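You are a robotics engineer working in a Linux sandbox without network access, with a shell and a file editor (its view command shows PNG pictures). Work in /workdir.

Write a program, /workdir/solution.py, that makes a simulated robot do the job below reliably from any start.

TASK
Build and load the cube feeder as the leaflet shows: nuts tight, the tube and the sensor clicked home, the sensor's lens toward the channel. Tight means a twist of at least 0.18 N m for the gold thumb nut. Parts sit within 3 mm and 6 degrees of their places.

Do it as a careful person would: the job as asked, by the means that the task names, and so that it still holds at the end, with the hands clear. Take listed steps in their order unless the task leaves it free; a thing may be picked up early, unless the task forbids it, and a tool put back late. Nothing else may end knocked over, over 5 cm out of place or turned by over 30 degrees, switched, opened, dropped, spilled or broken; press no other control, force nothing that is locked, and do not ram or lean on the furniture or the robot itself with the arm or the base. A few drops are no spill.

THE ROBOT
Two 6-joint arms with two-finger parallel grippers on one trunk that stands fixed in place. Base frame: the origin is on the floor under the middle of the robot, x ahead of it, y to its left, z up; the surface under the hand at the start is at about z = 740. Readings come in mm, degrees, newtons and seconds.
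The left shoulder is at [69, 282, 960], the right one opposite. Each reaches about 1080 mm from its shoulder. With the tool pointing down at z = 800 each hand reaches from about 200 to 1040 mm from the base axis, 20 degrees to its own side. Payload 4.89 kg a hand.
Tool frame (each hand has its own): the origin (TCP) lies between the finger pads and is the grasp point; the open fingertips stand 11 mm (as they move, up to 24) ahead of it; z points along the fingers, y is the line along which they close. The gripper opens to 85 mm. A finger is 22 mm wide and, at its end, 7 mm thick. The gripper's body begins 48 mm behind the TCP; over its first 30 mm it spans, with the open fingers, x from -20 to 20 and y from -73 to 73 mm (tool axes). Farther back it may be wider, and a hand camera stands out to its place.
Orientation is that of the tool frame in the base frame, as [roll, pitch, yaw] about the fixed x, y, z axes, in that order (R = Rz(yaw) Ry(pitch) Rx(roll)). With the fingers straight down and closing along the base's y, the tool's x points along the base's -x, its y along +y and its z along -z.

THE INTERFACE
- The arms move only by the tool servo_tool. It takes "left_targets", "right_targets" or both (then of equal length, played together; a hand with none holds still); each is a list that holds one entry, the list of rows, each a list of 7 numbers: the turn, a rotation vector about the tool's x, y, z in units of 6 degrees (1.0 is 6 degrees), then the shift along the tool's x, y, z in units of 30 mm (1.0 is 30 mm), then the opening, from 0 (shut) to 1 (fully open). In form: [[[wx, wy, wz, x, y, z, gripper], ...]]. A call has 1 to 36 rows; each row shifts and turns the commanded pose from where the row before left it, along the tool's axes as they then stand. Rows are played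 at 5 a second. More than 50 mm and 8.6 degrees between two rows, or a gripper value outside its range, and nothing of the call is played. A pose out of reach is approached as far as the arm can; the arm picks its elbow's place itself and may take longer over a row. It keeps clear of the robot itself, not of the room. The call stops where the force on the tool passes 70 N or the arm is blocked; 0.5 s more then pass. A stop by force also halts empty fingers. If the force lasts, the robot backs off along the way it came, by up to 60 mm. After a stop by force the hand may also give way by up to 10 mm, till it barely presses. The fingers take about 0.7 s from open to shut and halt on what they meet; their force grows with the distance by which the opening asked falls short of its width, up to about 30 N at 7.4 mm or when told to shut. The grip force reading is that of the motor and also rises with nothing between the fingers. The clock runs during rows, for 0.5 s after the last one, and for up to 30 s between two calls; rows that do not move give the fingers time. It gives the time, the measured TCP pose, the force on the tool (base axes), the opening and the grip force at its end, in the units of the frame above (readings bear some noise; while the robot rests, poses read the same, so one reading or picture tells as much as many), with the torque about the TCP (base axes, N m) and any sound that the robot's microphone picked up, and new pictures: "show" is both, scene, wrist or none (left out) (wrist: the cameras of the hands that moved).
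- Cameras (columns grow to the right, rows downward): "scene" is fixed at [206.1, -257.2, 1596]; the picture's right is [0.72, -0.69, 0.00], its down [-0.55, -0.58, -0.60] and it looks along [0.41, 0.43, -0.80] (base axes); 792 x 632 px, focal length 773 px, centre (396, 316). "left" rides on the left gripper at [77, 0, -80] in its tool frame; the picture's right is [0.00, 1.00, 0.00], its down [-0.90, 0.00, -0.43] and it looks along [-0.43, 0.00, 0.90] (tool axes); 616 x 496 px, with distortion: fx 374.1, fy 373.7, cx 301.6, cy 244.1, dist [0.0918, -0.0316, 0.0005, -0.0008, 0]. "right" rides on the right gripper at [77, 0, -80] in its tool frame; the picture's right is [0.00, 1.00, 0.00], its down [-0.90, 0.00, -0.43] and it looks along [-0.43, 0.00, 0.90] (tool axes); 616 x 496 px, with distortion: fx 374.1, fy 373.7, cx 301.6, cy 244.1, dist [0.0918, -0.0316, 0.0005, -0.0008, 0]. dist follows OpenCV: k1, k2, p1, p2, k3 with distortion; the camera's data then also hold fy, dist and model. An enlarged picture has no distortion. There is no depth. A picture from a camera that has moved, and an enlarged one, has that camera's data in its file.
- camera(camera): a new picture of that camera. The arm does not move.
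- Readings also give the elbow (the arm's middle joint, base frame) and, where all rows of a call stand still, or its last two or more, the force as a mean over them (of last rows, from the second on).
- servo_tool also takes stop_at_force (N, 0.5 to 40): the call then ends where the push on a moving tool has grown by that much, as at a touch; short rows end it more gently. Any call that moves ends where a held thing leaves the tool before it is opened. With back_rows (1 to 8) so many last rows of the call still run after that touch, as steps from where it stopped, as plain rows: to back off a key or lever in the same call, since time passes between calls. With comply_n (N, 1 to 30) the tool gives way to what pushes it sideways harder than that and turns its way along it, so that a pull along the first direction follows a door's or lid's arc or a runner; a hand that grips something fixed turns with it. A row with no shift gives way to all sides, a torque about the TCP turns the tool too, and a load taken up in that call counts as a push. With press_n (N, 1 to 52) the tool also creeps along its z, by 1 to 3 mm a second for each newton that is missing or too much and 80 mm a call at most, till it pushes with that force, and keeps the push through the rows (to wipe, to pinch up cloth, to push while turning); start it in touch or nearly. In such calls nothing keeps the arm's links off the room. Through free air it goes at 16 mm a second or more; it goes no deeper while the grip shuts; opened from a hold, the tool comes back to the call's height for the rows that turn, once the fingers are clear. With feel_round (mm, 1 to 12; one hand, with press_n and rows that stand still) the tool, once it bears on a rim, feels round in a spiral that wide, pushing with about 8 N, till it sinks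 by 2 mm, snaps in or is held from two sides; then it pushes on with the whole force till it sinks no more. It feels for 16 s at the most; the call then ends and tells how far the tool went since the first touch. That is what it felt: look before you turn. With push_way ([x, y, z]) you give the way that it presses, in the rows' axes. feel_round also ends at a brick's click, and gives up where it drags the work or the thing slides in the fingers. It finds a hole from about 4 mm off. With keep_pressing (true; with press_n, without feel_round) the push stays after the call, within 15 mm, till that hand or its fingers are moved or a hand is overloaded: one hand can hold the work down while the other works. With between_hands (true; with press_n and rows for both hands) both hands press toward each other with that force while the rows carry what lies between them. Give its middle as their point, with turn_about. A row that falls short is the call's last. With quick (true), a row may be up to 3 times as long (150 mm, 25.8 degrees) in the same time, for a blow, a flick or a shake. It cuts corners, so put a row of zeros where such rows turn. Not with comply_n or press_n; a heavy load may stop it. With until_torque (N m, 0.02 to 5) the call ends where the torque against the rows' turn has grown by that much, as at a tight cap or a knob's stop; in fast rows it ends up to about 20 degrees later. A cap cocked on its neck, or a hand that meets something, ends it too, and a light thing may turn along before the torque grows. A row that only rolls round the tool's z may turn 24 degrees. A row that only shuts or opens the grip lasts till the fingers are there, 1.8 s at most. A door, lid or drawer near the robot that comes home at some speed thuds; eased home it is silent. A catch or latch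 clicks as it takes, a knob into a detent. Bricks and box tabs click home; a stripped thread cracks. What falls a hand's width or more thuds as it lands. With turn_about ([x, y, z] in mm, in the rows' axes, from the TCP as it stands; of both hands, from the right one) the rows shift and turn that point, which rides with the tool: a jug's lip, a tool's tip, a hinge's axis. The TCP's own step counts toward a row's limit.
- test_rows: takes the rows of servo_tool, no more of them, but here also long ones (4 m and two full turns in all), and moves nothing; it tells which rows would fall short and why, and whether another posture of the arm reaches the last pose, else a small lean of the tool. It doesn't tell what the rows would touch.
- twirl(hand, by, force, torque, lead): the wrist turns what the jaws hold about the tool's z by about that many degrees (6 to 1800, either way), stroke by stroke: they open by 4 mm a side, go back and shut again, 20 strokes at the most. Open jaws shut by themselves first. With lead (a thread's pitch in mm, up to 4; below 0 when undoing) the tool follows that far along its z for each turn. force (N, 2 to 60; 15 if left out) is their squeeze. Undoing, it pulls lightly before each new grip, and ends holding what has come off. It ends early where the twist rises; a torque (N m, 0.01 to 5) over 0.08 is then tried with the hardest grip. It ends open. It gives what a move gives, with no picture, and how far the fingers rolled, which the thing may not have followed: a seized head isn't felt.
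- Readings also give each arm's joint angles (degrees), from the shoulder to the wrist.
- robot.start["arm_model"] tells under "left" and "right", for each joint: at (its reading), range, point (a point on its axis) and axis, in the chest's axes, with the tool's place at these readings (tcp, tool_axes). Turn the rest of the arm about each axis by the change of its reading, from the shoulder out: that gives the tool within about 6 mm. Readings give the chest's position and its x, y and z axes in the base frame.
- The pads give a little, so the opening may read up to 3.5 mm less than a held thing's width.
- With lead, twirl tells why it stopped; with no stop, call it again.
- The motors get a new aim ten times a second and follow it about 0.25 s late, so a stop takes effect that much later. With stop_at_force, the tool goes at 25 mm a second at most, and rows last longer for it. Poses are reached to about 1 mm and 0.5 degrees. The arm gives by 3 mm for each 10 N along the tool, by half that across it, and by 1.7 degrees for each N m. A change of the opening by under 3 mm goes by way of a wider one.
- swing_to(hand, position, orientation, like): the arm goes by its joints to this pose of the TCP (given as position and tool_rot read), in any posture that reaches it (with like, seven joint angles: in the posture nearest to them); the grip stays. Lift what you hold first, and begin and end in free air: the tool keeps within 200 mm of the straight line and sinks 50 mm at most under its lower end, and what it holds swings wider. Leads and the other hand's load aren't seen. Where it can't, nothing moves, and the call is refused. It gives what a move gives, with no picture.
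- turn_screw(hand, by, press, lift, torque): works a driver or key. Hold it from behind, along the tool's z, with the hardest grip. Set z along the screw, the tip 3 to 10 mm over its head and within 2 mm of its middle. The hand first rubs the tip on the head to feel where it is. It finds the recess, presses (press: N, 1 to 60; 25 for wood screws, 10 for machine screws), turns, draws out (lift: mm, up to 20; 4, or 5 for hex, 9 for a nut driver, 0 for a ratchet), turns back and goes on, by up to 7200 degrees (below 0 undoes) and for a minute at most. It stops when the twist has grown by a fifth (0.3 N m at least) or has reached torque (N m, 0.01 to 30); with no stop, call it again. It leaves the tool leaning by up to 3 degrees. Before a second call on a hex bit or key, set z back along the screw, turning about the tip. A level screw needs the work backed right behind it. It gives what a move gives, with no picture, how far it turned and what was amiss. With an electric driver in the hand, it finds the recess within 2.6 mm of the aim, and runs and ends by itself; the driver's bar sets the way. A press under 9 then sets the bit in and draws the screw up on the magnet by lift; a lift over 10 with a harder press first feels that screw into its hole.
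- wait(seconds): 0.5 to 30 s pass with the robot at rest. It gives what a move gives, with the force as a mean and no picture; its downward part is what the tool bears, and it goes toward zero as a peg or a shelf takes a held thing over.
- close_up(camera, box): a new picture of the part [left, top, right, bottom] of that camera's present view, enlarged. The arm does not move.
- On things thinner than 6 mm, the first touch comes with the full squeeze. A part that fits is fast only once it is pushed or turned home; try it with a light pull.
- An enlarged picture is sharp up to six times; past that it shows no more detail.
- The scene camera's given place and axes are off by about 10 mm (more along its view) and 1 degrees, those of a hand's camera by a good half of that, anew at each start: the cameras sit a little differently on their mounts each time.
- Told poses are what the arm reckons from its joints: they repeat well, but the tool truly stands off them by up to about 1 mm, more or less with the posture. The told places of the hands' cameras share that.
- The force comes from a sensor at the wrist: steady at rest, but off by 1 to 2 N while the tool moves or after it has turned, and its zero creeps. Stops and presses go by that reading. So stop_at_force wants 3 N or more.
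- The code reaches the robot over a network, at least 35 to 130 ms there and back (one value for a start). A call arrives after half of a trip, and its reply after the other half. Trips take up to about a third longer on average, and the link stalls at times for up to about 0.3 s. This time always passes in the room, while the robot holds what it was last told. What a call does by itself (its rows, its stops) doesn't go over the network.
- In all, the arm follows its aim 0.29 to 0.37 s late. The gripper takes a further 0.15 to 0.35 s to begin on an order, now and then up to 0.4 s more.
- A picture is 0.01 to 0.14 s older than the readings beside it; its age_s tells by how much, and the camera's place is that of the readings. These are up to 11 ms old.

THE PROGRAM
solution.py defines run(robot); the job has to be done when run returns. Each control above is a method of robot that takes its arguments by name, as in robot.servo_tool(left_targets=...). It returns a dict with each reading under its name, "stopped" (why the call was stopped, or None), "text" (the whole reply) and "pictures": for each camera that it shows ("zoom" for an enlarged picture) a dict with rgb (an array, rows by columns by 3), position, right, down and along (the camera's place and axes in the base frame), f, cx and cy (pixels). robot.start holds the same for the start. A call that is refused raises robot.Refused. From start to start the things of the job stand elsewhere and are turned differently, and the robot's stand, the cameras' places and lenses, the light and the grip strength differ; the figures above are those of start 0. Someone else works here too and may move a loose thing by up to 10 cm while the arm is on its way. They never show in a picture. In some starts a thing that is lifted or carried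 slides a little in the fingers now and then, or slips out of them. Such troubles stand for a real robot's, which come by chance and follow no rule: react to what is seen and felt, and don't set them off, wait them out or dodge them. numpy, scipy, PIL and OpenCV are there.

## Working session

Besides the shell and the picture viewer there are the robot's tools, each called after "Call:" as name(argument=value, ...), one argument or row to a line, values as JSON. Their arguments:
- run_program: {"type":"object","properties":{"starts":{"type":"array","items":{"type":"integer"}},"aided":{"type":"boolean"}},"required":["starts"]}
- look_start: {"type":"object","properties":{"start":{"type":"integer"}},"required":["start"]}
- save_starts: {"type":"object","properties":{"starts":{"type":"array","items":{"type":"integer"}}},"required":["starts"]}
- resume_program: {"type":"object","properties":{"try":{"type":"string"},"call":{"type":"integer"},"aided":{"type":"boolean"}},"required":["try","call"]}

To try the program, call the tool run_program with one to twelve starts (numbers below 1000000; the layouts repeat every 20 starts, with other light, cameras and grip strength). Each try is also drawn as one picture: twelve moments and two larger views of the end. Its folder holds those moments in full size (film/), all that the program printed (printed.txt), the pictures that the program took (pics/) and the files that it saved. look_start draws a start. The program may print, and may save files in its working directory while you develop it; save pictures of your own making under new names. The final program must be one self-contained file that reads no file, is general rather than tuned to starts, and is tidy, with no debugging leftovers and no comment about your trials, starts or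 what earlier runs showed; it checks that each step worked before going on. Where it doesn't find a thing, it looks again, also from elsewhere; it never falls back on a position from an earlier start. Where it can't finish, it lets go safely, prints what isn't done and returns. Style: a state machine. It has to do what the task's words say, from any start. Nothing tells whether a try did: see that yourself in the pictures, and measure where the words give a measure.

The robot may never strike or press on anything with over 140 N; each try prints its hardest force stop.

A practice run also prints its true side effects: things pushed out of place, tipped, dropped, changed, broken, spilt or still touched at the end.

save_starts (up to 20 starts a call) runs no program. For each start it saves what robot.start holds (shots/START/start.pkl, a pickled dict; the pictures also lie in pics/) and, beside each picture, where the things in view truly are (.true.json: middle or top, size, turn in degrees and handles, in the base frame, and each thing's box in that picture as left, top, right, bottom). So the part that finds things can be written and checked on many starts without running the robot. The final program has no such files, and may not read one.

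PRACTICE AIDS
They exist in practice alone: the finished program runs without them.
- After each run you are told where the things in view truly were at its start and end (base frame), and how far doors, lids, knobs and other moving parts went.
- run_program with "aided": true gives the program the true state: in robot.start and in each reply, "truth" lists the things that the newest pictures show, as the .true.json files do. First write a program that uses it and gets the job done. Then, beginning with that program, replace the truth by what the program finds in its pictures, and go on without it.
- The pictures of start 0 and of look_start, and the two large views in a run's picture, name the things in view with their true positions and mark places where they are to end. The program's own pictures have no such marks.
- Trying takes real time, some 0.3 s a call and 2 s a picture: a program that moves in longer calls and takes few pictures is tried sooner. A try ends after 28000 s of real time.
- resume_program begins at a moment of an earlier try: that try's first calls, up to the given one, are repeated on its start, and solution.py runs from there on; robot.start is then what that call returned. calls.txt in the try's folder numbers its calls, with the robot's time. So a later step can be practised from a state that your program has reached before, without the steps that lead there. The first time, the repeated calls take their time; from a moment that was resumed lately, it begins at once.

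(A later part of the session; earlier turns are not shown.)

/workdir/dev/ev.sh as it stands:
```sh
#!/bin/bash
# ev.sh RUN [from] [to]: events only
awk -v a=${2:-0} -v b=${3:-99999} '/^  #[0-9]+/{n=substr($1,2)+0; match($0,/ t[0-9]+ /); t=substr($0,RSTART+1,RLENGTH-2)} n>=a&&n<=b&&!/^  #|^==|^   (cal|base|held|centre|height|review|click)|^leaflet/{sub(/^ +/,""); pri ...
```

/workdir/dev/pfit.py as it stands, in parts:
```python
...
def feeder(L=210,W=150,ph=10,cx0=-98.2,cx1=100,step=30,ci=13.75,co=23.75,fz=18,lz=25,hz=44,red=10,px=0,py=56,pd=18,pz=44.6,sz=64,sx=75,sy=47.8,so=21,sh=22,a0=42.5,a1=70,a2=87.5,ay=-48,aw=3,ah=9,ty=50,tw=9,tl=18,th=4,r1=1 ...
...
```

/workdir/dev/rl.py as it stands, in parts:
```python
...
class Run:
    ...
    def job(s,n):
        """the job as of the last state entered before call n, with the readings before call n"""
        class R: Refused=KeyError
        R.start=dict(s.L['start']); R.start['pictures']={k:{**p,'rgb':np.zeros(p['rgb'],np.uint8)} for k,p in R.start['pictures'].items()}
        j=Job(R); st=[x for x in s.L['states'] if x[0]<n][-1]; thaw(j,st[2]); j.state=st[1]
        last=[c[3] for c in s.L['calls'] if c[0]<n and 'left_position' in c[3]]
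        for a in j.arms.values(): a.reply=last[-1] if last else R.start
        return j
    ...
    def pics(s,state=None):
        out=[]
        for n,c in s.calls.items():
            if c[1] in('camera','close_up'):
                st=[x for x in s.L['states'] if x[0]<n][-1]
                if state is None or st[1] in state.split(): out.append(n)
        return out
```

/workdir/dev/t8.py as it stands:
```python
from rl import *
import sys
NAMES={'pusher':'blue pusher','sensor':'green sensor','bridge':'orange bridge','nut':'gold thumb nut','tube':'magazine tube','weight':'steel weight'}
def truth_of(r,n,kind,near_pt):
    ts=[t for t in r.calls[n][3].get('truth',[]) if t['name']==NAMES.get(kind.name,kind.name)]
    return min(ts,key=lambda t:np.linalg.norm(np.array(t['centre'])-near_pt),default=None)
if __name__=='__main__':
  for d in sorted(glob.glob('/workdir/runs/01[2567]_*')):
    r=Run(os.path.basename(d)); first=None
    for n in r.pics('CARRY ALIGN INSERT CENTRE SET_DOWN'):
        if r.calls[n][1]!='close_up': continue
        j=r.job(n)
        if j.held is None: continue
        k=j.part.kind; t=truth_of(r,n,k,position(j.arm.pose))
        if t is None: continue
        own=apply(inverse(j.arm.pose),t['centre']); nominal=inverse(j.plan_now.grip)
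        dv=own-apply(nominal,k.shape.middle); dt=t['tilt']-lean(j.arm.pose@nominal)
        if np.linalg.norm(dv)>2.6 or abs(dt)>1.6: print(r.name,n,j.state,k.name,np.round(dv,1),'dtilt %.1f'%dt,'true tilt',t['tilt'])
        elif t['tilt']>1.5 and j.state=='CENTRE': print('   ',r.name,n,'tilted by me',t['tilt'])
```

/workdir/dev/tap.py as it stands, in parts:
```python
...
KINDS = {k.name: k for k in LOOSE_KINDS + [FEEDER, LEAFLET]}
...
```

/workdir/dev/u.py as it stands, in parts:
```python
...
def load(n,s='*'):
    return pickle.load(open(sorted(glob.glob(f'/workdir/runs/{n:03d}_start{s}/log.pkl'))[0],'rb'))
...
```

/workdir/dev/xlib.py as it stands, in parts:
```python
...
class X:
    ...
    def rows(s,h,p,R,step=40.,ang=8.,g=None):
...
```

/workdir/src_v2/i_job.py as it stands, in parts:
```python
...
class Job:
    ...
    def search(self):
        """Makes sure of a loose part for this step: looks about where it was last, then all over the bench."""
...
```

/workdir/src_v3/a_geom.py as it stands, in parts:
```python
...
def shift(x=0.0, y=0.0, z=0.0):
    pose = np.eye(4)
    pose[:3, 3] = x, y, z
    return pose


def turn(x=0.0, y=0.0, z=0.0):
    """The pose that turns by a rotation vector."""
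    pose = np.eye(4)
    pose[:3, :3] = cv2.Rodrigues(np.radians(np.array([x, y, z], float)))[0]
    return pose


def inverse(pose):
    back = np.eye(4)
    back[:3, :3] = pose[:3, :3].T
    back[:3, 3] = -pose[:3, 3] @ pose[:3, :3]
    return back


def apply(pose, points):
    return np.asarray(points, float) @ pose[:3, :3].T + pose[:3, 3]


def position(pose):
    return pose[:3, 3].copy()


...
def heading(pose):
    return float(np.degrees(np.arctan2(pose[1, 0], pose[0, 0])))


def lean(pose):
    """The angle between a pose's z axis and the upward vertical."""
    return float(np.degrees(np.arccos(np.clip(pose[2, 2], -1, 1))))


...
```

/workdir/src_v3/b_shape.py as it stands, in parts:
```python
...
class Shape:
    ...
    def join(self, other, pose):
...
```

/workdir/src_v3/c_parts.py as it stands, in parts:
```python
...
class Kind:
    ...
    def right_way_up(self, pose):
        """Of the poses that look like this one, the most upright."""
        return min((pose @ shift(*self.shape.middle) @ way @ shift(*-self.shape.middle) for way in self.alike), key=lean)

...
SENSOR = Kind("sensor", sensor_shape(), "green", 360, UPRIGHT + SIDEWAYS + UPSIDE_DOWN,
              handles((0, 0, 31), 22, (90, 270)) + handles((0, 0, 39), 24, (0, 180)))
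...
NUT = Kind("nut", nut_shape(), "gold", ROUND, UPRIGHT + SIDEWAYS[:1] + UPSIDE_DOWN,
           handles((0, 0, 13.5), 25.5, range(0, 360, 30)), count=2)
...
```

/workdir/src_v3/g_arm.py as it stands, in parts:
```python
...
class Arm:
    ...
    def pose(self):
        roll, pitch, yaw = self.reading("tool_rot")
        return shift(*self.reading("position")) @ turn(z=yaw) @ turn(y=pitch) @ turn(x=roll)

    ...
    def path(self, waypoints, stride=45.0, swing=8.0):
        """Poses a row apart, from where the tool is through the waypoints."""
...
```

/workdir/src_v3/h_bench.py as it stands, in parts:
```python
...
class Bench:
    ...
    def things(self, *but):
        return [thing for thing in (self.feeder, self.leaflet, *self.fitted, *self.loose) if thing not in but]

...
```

```bash
cd /workdir/dev && cat > t20.py <<'E'
from rl import *
for d in sorted(glob.glob('/workdir/runs/01[29]_*')):
    r=Run(os.path.basename(d)); out=[]; last=None
    st=r.L['states']
    for n,c in r.calls.items():
        tr=c[3].get('truth',[])
        for t in tr:
            if t['name']=='purple cube' and abs(t['centre'][2]-770.5)<2.5:
                j=[s for s in st if s[0]<n][-1]; steps=j[2][0]['steps'][1]
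                y=t['centre'][1]; Y=round((y-9.7)/50)*50+9.7
                cur=(round(Y-y,1),round(t['yaw']%90,1))
                if cur!=last or len(steps)!=ls: out.append((10-len(steps),j[1][:4],*cur))
                last=cur; ls=len(steps)
    pu=[t['centre'][1] for c in r.calls.values() for t in c[3].get('truth',[]) if t['name']=='blue pusher']
    print(r.name,out, round((pu[-1]-9.7)%50+50 if (pu[-1]-9.7)%50<25 else (pu[-1]-9.7)%50,1))
E
python t20.py; cat x_drop.py; grep -h "DROP\|^ T" ../runs/01[567]_*/trace.txt | head -5
```

```text
012_start10 [] 52.3
012_start11 [(6, 'RELE', -3.3, 0.0), (7, 'APPR', -3.3, 0.0), (8, 'APPR', -3.3, 0.0), (9, 'APPR', -3.3, 0.0), (10, 'FINI', -3.3, 0.0)] 52.3
012_start4 [(6, 'RELE', -0.3, 0.0), (7, 'APPR', -0.3, 0.0), (8, 'APPR', -0.3, 0.0), (9, 'APPR', -0.3, 0.0), (10, 'FINI', -0.3, 0.0)] 51.3
012_start5 [(6, 'RELE', -1.3, 0.0), (7, 'APPR', -1.3, 0.0), (8, 'APPR', -1.3, 0.0), (9, 'APPR', -1.3, 0.0), (10, 'FINI', -1.3, 0.0)] 52.3
012_start6 [(6, 'RELE', -3.3, 86.0), (7, 'APPR', -3.3, 86.0), (7, 'RELE', -3.3, 89.0), (8, 'APPR', -3.3, 89.0), (9, 'APPR', -3.3, 89.0), (10, 'FINI', -3.3, 89.0)] 52.3
012_start7 [] 51.3
012_start8 [(6, 'RELE', -2.3, 87.0), (7, 'APPR', -2.3, 87.0), (7, 'RELE', -3.3, 87.0), (8, 'APPR', -3.3, 87.0), (8, 'RELE', -2.3, 87.0), (9, 'APPR', -2.3, 87.0), (10, 'FINI', -2.3, 87.0)] 51.3
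012_start9 [(6, 'RELE', 1.7, 2.0), (7, 'APPR', 1.7, 2.0), (7, 'RELE', 0.7, 88.0), (8, 'APPR', 0.7, 88.0), (9, 'APPR', 0.7, 88.0), (10, 'FINI', 0.7, 88.0)] 51.3
019_start10 [(6, 'RELE', -0.3, 1.0), (7, 'REVI', -0.3, 1.0), (8, 'REVI', -0.3, 1.0), (8, 'RELE', -1.3, 1.0), (9, 'REVI', -1.3, 1.0), (10, 'REVI', -1.3, 1.0)] 51.3
019_start11 [(6, 'RELE', -0.3, 0.0), (7, 'REVI', -0.3, 0.0), (8, 'REVI', -0.3, 0.0), (9, 'REVI', -0.3, 0.0), (10, 'REVI', -0.3, 0.0)] 50.3
019_start4 [(6, 'RELE', 1.7, 0.0), (7, 'REVI', 1.7, 0.0), (7, 'RELE', 0.7, 1.0), (8, 'REVI', 0.7, 1.0), (8, 'RELE', 1.7, 1.0), (9, 'REVI', 1.7, 1.0), (10, 'REVI', 1.7, 1.0)] 50.3
019_start5 [(6, 'RELE', -0.3, 0.0), (7, 'REVI', -0.3, 0.0), (8, 'REVI', -0.3, 0.0), (9, 'REVI', -0.3, 0.0), (10, 'REVI', -0.3, 0.0)] 50.3
019_start6 [(6, 'RELE', 3.7, 88.0), (7, 'REVI', 3.7, 88.0), (7, 'RELE', 2.7, 89.0), (8, 'REVI', 2.7, 89.0), (9, 'REVI', 2.7, 89.0), (10, 'REVI', 2.7, 89.0)] 50.3
019_start7 [(6, 'RELE', -2.3, 0.0), (7, 'REVI', -2.3, 0.0), (7, 'RELE', -2.3, 88.0), (8, 'REVI', -2.3, 88.0), (9, 'REVI', -2.3, 88.0), (10, 'REVI', -2.3, 88.0)] 50.3
019_start8 [] 50.3
019_start9 [(6, 'RELE', -2.3, 89.0), (7, 'REVI', -2.3, 89.0), (7, 'RELE', -2.3, 88.0), (8, 'REVI', -2.3, 88.0), (9, 'REVI', -2.3, 88.0), (10, 'REVI', -2.3, 88.0)] 50.3

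class Job2(Job):
    def truth(self, name):
        return next((t for t in self.last_truth if t['name'] == name), None)

    def track_part(self):
        try: Job.track_part(self)
        except Setback:
            if self.cycle < 3: raise

    def next_step(self):
        if not hasattr(self, 'cycle'):
            self.cycle = 0
            self.steps = [STEPS[0], STEPS[2], STEPS[5]] + [STEPS[6 + i % 3] for i in range(CYCLES)]
            self.rng = np.random.default_rng(int(self.bench.feeder.pose[0, 3] * 100))
        return Job.next_step(self)

    def plan(self):
        s = Job.plan(self)
        if self.step.joint is Joint.DROPPED:
            p = self.plan_now
            self.across = VARIANTS[self.cycle % len(VARIANTS)][0]
            opts = [p.target @ turn(z=a) for a in QUARTERS]
            opts = [t for t in opts if (abs((t @ p.grip)[:3, 1] @ self.bench.feeder.pose[:3, 1]) > 0.7) == self.across]
            p.target = min(opts or [p.target], key=lambda t: abs(p.arm.winding(t @ p.grip)))
        return s

    def release(self):
        if self.step.joint is Joint.DROPPED:
            v = VARIANTS[self.cycle % len(VARIANTS)]
            arm, F = self.arm, self.bench.feeder.pose
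            cube = self.over_seat(self.height) @ self.held
            goal = nudged(cube, np.array([0, 0, 0.5, *(F[:3, :3] @ v[2])]), (0, 0, 12.5)) @ inverse(self.held)
            for _ in range(3):
                arm.move(goal)
                if np.linalg.norm((arm.pose - goal)[:2, 3]) < 0.35: break
            self.before = [(t['centre'], t['yaw'], t['tilt']) for t in self.arm.reply['truth'] if t['name'] == self.step.kind.name]
            self.force0 = self.arm.reading("force")
            RELEASES[v[1]](self.arm)
            self.force0 = self.force0 - self.arm.reading("force")
        return Job.release(self)

    def verify(self):
        step, b = self.step, self.bench
        if step.joint is not Joint.DROPPED:
            b.fitted.append(Thing(step.kind, self.seat_for(self.part.pose))); self.steps.pop(0)
            return State.NEXT_STEP
        F = b.feeder.pose
        seen = None
        for _ in self.viewpoints(apply(F, (12, 0, 25)), 220, [(heading(F) + 180, -25), (heading(F) + 160, -20), (heading(F) + 200, -20)]):
            self.arm.look_closely(apply(F, (12, 0, 25)), 40)
            self.arm.call("wait", seconds=0.5)
            self.last_truth = self.arm.reply['truth']
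            seen = self.truth(step.kind.name)
            if seen: break
        own = apply(inverse(F), seen['centre']) if seen else None
        print(" DROP", self.robot.count, VARIANTS[self.cycle % len(VARIANTS)], self.arm.name, "pitch", round(180 - lean(self.plan_now.grip)), np.round(own[:2], 1) if seen else None, seen and seen['centre'], seen and seen['yaw'] % 90, "before", self.before, np.round(self.force0, 1))
        self.cycle += 1
        self.steps.pop(0)
        if not self.steps: return State.FINISH
        # push it out
        pusher = b.fitted[0]
        b.fitted.remove(pusher)
        opts = [(a, pusher.pose @ grip_pose(Handle((-23, 0, 42), 18, tw), p)) for a in [self.arm] + list(self.arms.values()) for tw, p in ((0, -15), (180, 15), (0, 15), (180, -15))]
        a, g = next((a, g) for a, g in opts if a.reaches(g) and g[:3, 2] @ F[:3, 0] > 0 and g[:3, 0] @ F[:3, 0] < 0)
        self.use(a); a.opening = 34
        self.travel(g @ shift(z=-50)); a.feel_to(g, 8, 5); a.set_jaws(0)
        jam = a.feel_to(shift(*(35 * F[:3, 0])) @ g, 15, 5); a.feel_to(g, 15, 5)
        if jam: print(' DROP jam'); a.feel_to(shift(*(35 * F[:3, 0])) @ g, 15, 5); a.feel_to(g, 15, 5)
        a.set_jaws(34); a.move(g @ shift(z=-55))
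        b.fitted.insert(0, pusher)
        if self.cycle >= 2:
            kind = CUBES[(self.cycle - 2) % 3]
            cube = Thing(kind, F @ shift(50, 0, 18)); b.loose.append(cube)
            # take it out of the channel as the next one
            self.steps[0] = STEPS[6 + (self.cycle - 2) % 3] if False else self.steps[0]
        for t in b.loose:
            if t.kind is CUBES[(self.cycle - 3) % 3] and self.cycle >= 3:
                t.pose = F @ shift(81, 0, 18)
        return State.NEXT_STEP


def slow(arm):
    w = arm.width
    arm.call("servo_tool", **{f"{arm.name}_targets": [[[0] * 6 + [o / 85] for o in (w - 6, w - 2.5, w + 1, w + 4.5, w + 12)]]})
    arm.opening = w + 12


def creep(arm):
    w = arm.width
    arm.call("servo_tool", **{f"{arm.name}_targets": [[[0] * 6 + [o / 85] for o in [w - 7, w - 4, *np.arange(w - 2.4, w + 3, 0.3), w + 12]]]})
    arm.opening = w + 12


RELEASES = {"creep": creep, "fast": lambda arm: arm.set_jaws(arm.width + 12), "slow": slow, "wide": lambda arm: arm.set_jaws(85)}
VARIANTS = [(True, "slow", (0, 1.5, 0)), (True, "slow", (0, -1.5, 0)), (False, "slow", (3, 0, 0)), (False, "slow", (0, 0, 3.5))]
CYCLES = 16
_run = lambda robot: Job2(robot).run()
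 DROP (True, 'fast') left pitch 0 [4.7 1.1] [646.0, 55.0, 770.0] 1.0 before [([646.0, 60.0, 857.0], 0.0, 0)] [-0.1 -0.2  0.1]
 DROP (False, 'fast') left pitch 0 [-2.3  0.1] [645.0, 62.0, 770.0] 89.0 before [([646.0, 61.0, 857.0], -179.0, 0)] [-0.4  0.1 -0.1]
 DROP (True, 'slow') right pitch 0 [0.7 0.1] [645.0, 59.0, 770.0] 0.0 before [([646.0, 60.0, 856.0], 0.0, 0)] [1.1 0.2 0. ]
 DROP (True, 'fast') left pitch 0 [-1.4  0.2] [695.0, 11.0, 770.0] 1.0 before [([695.0, 11.0, 856.0], 180.0, 0)] [0.  0.  0.1]
 DROP (False, 'fast') right pitch 0 [-0.4 -0.8] [694.0, 10.0, 770.0] 2.0 before [([695.0, 11.0, 856.0], 0.0, 0)] [ 0.4 -0.4  0.2]
```

```bash
cd /workdir && grep -H "held thing left" runs/0{09,10,11,12,13,14,15,16,17,19}_*/trace.txt | sed -E 's/runs.//; s/.trace.txt//; s/ f\[.*stopped in row/ row/' | cut -c1-130; grep -h "   review" runs/019_start{4,5,6,10}/trace.txt | awk -F'[' '{split($3,a," "); printf "%s ", a[1]} END{print ""}'; python -c "import mujoco" ; python -c "import pybullet"; nproc; for s in 13 14 15 16; do dev/ev.sh 018_start$s | grep -B3 -m1 "PLAN: no"; done
```

```text
011_start0:  #70 servo l n22 {'stop_at_force': 5.0} t126 p[695.3, 234.2, 833.9] r[180.0, -0.4, -150.5] row 11 (left hand): the hel
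012_start10:  #88 servo r n28  t170 p[616.0, 142.0, 866.1] r[-179.9, 0.2, -78.4] row 11 (right hand): the held thing left the tool
012_start7:  #67 servo l n35  t126 p[713.1, 142.4, 877.7] r[179.9, -0.2, 173.0] row 19 (left hand): the held thing left the tool; 
012_start7:  #92 servo l n23  t172 p[741.3, 188.5, 878.2] r[179.7, 0.2, 156.5] row 10 (left hand): the held thing left the tool; t
012_start7:  #167 servo r n15  t304 p[535.1, -204.5, 849.9] r[-179.9, 0.2, 164.3] row 7 (right hand): the held thing left the tool
012_start7:  #228 servo l n18  t852 p[746.7, 4.8, 871.9] r[-179.8, 0.2, 149.4] row 17 (left hand): the held thing left the tool; t
012_start9:  #152 servo r n16  t452 p[753.8, 51.8, 849.2] r[-179.5, -0.1, -151.1] row 15 (right hand): the held thing left the too
019_start7:  #215 servo l n15  t735 p[641.6, -47.4, 904.8] r[-179.8, -0.1, 174.4] row 12 (left hand): the held thing left the tool
019_start8:  #137 servo r n11  t247 p[685.2, 52.3, 848.3] r[-180.0, -0.4, -149.3] row 8 (right hand): the held thing left the tool
0.49 0.41 0.23 0.5 0.41 0.28 0.45 0.22 0.24 0.33 -0.03 -0.15 -0.12 -0.12 -0.14 -0.09 -0.09 0. -0.1 -0.03 -0.02 -0.1 -0.24 -0.19 -0.16 -0.13 -0.11 -0.13 -0.13 -0.02 -0.17 -0.23 -0.27 -0.22 -0.24 -0.29 -0.24 -0.2 -0.23 -0.21 
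2
152 t315 located sensor [744.6 196.6 788. ] yaw -1.4 lean 70.4 e0.33 c0.00 -4.72 770.79
158 t360 clue [692.9 205.8 764.1] 3
158 t360 located sensor [691. 210.1 760.6] yaw 104.7 lean 88.8 e0.76 c0.92 -1.23 749.27
158 t360 PLAN: no grip on the sensor is free and in reach
75 t138 seen pusher [606.1 119.7 752.5] yaw -20.5 lean 90.0 e0.68 c0.96 0.95
75 t138 plan right pitch 50 twist 90 90 opening 42 cost 13.81 False
79 t166 seen white cube [588.5 88.2 752.5] yaw 36.9 lean 0.0 e0.94 c0.95 1.0
79 t166 PLAN: no grip on the pusher is free and in reach
299 t651 verify tube [747.8 97.5 825. ] yaw 90.1 lean 1.0 e0.18 c0.00 [-12.63 -1.52 0.66] [ 0.9 -0.4 -0.1] [0.18, 0.19, 0.22]
299 t651 VERIFY: the tube is not at its seat
306 t666 seen tube [650.5 28.7 757.9] yaw -175.4 lean 90.0 e0.98 c0.87 0.93
306 t666 PLAN: no grip on the tube is free and in reachTraceback (most recent call last):
  File "<string>", line 1, in <module>
    import pybullet
ModuleNotFoundError: No module named 'pybullet'
```

```bash
cd /workdir && python -c "import mujoco; print(mujoco.__version__)"; cat > dev/t21.py <<'E'
from rl import *
for d in sorted(glob.glob('/workdir/runs/01[129]_*')):
    r=Run(os.path.basename(d))
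    for n,c in r.calls.items():
        if 'held thing left' in (c[3].get('stopped') or ''):
            j=r.job(n); a=j.arm; rows=np.array(c[2][a.name+'_targets'][0]); import re
            k=int(re.search(r'row (\d+)',c[3]['text']).group(1))
            p1=np.array(c[3][a.name+'_position'])
            print(r.name,n,j.state,j.part.kind.name,'row',k,'of',len(rows),'path %.0f'%(30*np.linalg.norm(rows[:k,3:6],axis=1).sum()),'of %.0f'%(30*np.linalg.norm(rows[:,3:6],axis=1).sum()),'from',position(a.pose),'own',np.round(apply(inverse(j.bench.feeder.pose),p1)))
E
cd dev; python t21.py
```

```text
3.10.0
011_start0 70 INSERT pusher row 11 of 22 path 16 of 31 from [695.5 234.  847.3] own [-75.  -0.  93.]
012_start10 88 CARRY sensor row 11 of 28 path 192 of 434 from [542.1 208.5 811. ] own [ -82. -128.  126.]
012_start7 67 CARRY pusher row 19 of 35 path 125 of 200 from [731.6 201.6 822.4] own [-132.   18.  138.]
012_start7 92 CARRY pusher row 10 of 23 path 129 of 242 from [762.4 234.6 821.9] own [-178.   47.  138.]
012_start7 167 CARRY nut row 7 of 15 path 225 of 395 from [ 491.2 -294.8  792.9] own [ 214. -161.  110.]
012_start7 228 CARRY nut row 17 of 18 path 503 of 503 from [ 493.6 -290.4  794.1] own [  6.  52. 132.]
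012_start9 152 CARRY nut row 15 of 16 path 427 of 427 from [ 895.3 -280.6  793.2] own [  8.  59. 108.]
019_start7 215 CARRY tube row 12 of 15 path 390 of 415 from [ 485.6 -215.7  823.3] own [ 57. -54. 165.]
019_start8 137 CARRY nut row 8 of 11 path 260 of 261 from [676.2 -94.9 793.7] own [ 58. -60. 108.]
```

```bash
cd /workdir/dev && cat > drops.py <<'E'
"""my own rough physics model: where might a slipped part come to lie?"""
from rl import *
import mujoco,sys
part=int(sys.argv[1]); rng=np.random.default_rng(part); out=[]
def model(j):
    assets=[];geoms=[]
    def mesh(pts):
        assets.append('<mesh name="m%d" vertex="%s"/>'%(len(assets),' '.join('%.6f'%v for v in (pts/1000).ravel()))); return '<geom type="mesh" mesh="m%d"/>'%(len(assets)-1)
    for t in j.bench.things():
        for b in t.kind.shape.blocks: geoms.append(mesh(apply(t.pose,b.corners)))
    k=j.part.kind
    own=[mesh(b.corners) for b in (k.shape.blocks[:2] if k is SENSOR else k.shape.blocks)]
    return mujoco.MjModel.from_xml_string(f'''<mujoco><option timestep="0.001"/><default><geom friction="0.5 0.005 0.0001" solref="0.005 0.6"/></default><asset>{"".join(assets)}</asset><worldbody><geom type="plane" size="3 3 .1" pos="0 0 {j.bench.level/1000}"/>{"".join(geoms)}<body><freejoint/>{"".join(own)}</body></worldbody></mujoco>''')
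for d in sorted(glob.glob('/workdir/runs/019_*'))[part::2]:
    r=Run(os.path.basename(d))
    for n,c in r.calls.items():
        if c[1]!='servo_tool' or [x for x in r.L['states'] if x[0]<n][-1][1]!='CARRY' or c[3]['stopped']: continue
        j=r.job(n); a=j.arm
        if not j.plan_now.to_seat: continue
        poses=[a.pose]
        for row in c[2][a.name+'_targets'][0]: poses.append(poses[-1]@shift(*30*np.array(row[3:6]))@turn(*6*np.array(row[:3])))
        if len(poses)<6: continue
        m=model(j)
        for i in range(14):
            s=rng.uniform(1,len(poses)-1.01) if i%4 else rng.uniform(len(poses)-4,len(poses)-2.5); k=int(s)
            v=(position(poses[k+1])-position(poses[k])); P=shift(*v*(s-k))@poses[k]@j.held
            D=mujoco.MjData(m); q=Rotation.from_matrix(P[:3,:3]).as_quat()
            D.qpos[:]=[*position(P)/1000,q[3],*q[:3]]; D.qvel[:3]=v/200*rng.uniform(.4,1)+rng.normal(0,.01,3); D.qvel[3:]=rng.normal(0,1.2,3)
            mujoco.mj_step(m,D,2500)
            E=shift(*D.qpos[:3]*1000); E[:3,:3]=Rotation.from_quat([*D.qpos[4:],D.qpos[3]]).as_matrix()
            out.append((r.name,n,j.part.kind.name,E))
pickle.dump(out,open(f'/tmp/drops{part}.pkl','wb'))
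E
time (python drops.py 0 & python drops.py 1; wait)
cat > t22.py <<'E'
from rl import *
import collections
o=sum((pickle.load(open(f'/tmp/drops{p}.pkl','rb')) for p in (0,1)),[])
C=collections.defaultdict(Counter)
for name,n,k,E in o:
    K=KINDS[k]; E=K.right_way_up(E); z=apply(E,K.shape.corners)[:,2].min()-740
    C[k.split()[-1]][('table' if z<2 else 'plate' if z<13 else 'high', int(round(lean(E)/15)*15))]+=1
for k,c in C.items(): print(k,sum(c.values()),' '.join('%s%d:%d'%(a,b,v) for (a,b),v in sorted(c.items())))
E
python t22.py
```

```text
pusher 112 high0:41 high45:16 high60:1 plate0:1 plate90:2 plate135:2 table0:23 table15:3 table60:1 table75:2 table90:19 table150:1
sensor 112 high0:1 high15:1 high30:1 high60:2 high75:2 high90:2 high105:1 high180:1 plate0:38 plate45:1 plate60:1 plate90:8 plate105:4 plate180:1 table0:1 table60:1 table90:35 table105:3 table180:8
bridge 112 high0:37 high15:4 high30:14 high45:13 plate0:1 plate45:1 plate150:1 table0:23 table15:5 table30:7 table45:1 table165:1 table180:4
nut 210 high0:10 high15:3 high45:2 high60:4 high75:2 high90:8 high135:13 high150:2 high180:4 plate0:11 plate45:2 plate90:5 plate150:2 plate180:13 table0:25 table15:1 table30:1 table45:18 table90:31 table135:2 table150:3 table165:2 table180:46
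tube 98 high0:13 high15:2 high30:2 high45:1 high60:21 high75:5 high90:6 plate0:2 plate75:3 plate90:1 table0:7 table60:1 table75:3 table90:31
cube 294 high0:122 high15:2 high30:10 high45:40 plate0:20 table0:96 table15:4
weight 98 high0:43 high45:3 high60:7 high90:3 plate0:2 plate75:4 plate90:2 plate105:1 plate120:1 table0:8 table75:3 table90:20 table105:1
real	0m23.222s
user	0m41.825s
sys	0m0.417s
```

```bash
cd /workdir/dev && cat > t23.py <<'E'
from t8 import *
import collections
S=collections.defaultdict(list)
for d in sorted(glob.glob('/workdir/runs/01[89]_*')):
    r=Run(os.path.basename(d))
    for n in r.pics('CARRY ALIGN'):
        if r.calls[n][1]!='close_up': continue
        j=r.job(n)
        if j.held is None or not j.plan_now.to_seat: continue
        k=j.part.kind; t=truth_of(r,n,k,position(j.arm.pose))
        if t is None or k is NUT: continue
        nxt=[s for s in r.L['states'] if s[0]>=n][0]; j2=r.job(nxt[0]+1)
        if j2.held is None: continue
        e=lambda h: (heading(j.arm.pose@h)-t['yaw']+45)%90-45
        S[k.name.split()[-1],j.state].append((e(inverse(j.plan_now.grip)),e(j.held),e(j2.held)))
for k,v in sorted(S.items()):
    v=np.array(v); print(k,len(v),'rms nominal/prior/fit',np.sqrt((v**2).mean(0)).round(2),'max',np.abs(v).max(0).round(1))
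E
python t23.py
```

```text
('bridge', 'ALIGN') 9 rms nominal/prior/fit [0.29 0.32 0.33] max [0.4 0.5 0.6]
('bridge', 'CARRY') 10 rms nominal/prior/fit [0.25 0.27 0.36] max [0.6 0.6 0.7]
('cube', 'ALIGN') 21 rms nominal/prior/fit [0.31 0.39 0.44] max [0.7 1.  1.4]
('cube', 'CARRY') 21 rms nominal/prior/fit [0.29 0.45 0.32] max [0.4 0.8 0.7]
('pusher', 'ALIGN') 12 rms nominal/prior/fit [1.84 1.37 0.58] max [4.6 4.5 1.5]
('pusher', 'CARRY') 16 rms nominal/prior/fit [1.37 0.59 0.69] max [5.1 1.2 1.9]
('sensor', 'ALIGN') 9 rms nominal/prior/fit [0.36 0.45 0.47] max [0.6 1.  1.1]
('sensor', 'CARRY') 11 rms nominal/prior/fit [0.34 0.45 0.51] max [0.5 0.9 0.8]
('tube', 'ALIGN') 7 rms nominal/prior/fit [0.31 0.18 0.23] max [0.5 0.3 0.5]
('tube', 'CARRY') 9 rms nominal/prior/fit [0.35 0.34 0.42] max [0.6 0.6 0.8]
('weight', 'ALIGN') 7 rms nominal/prior/fit [0.56 0.71 0.67] max [1.1 1.4 1.1]
('weight', 'CARRY') 7 rms nominal/prior/fit [0.51 0.79 0.57] max [1.1 1.4 1.1]
```

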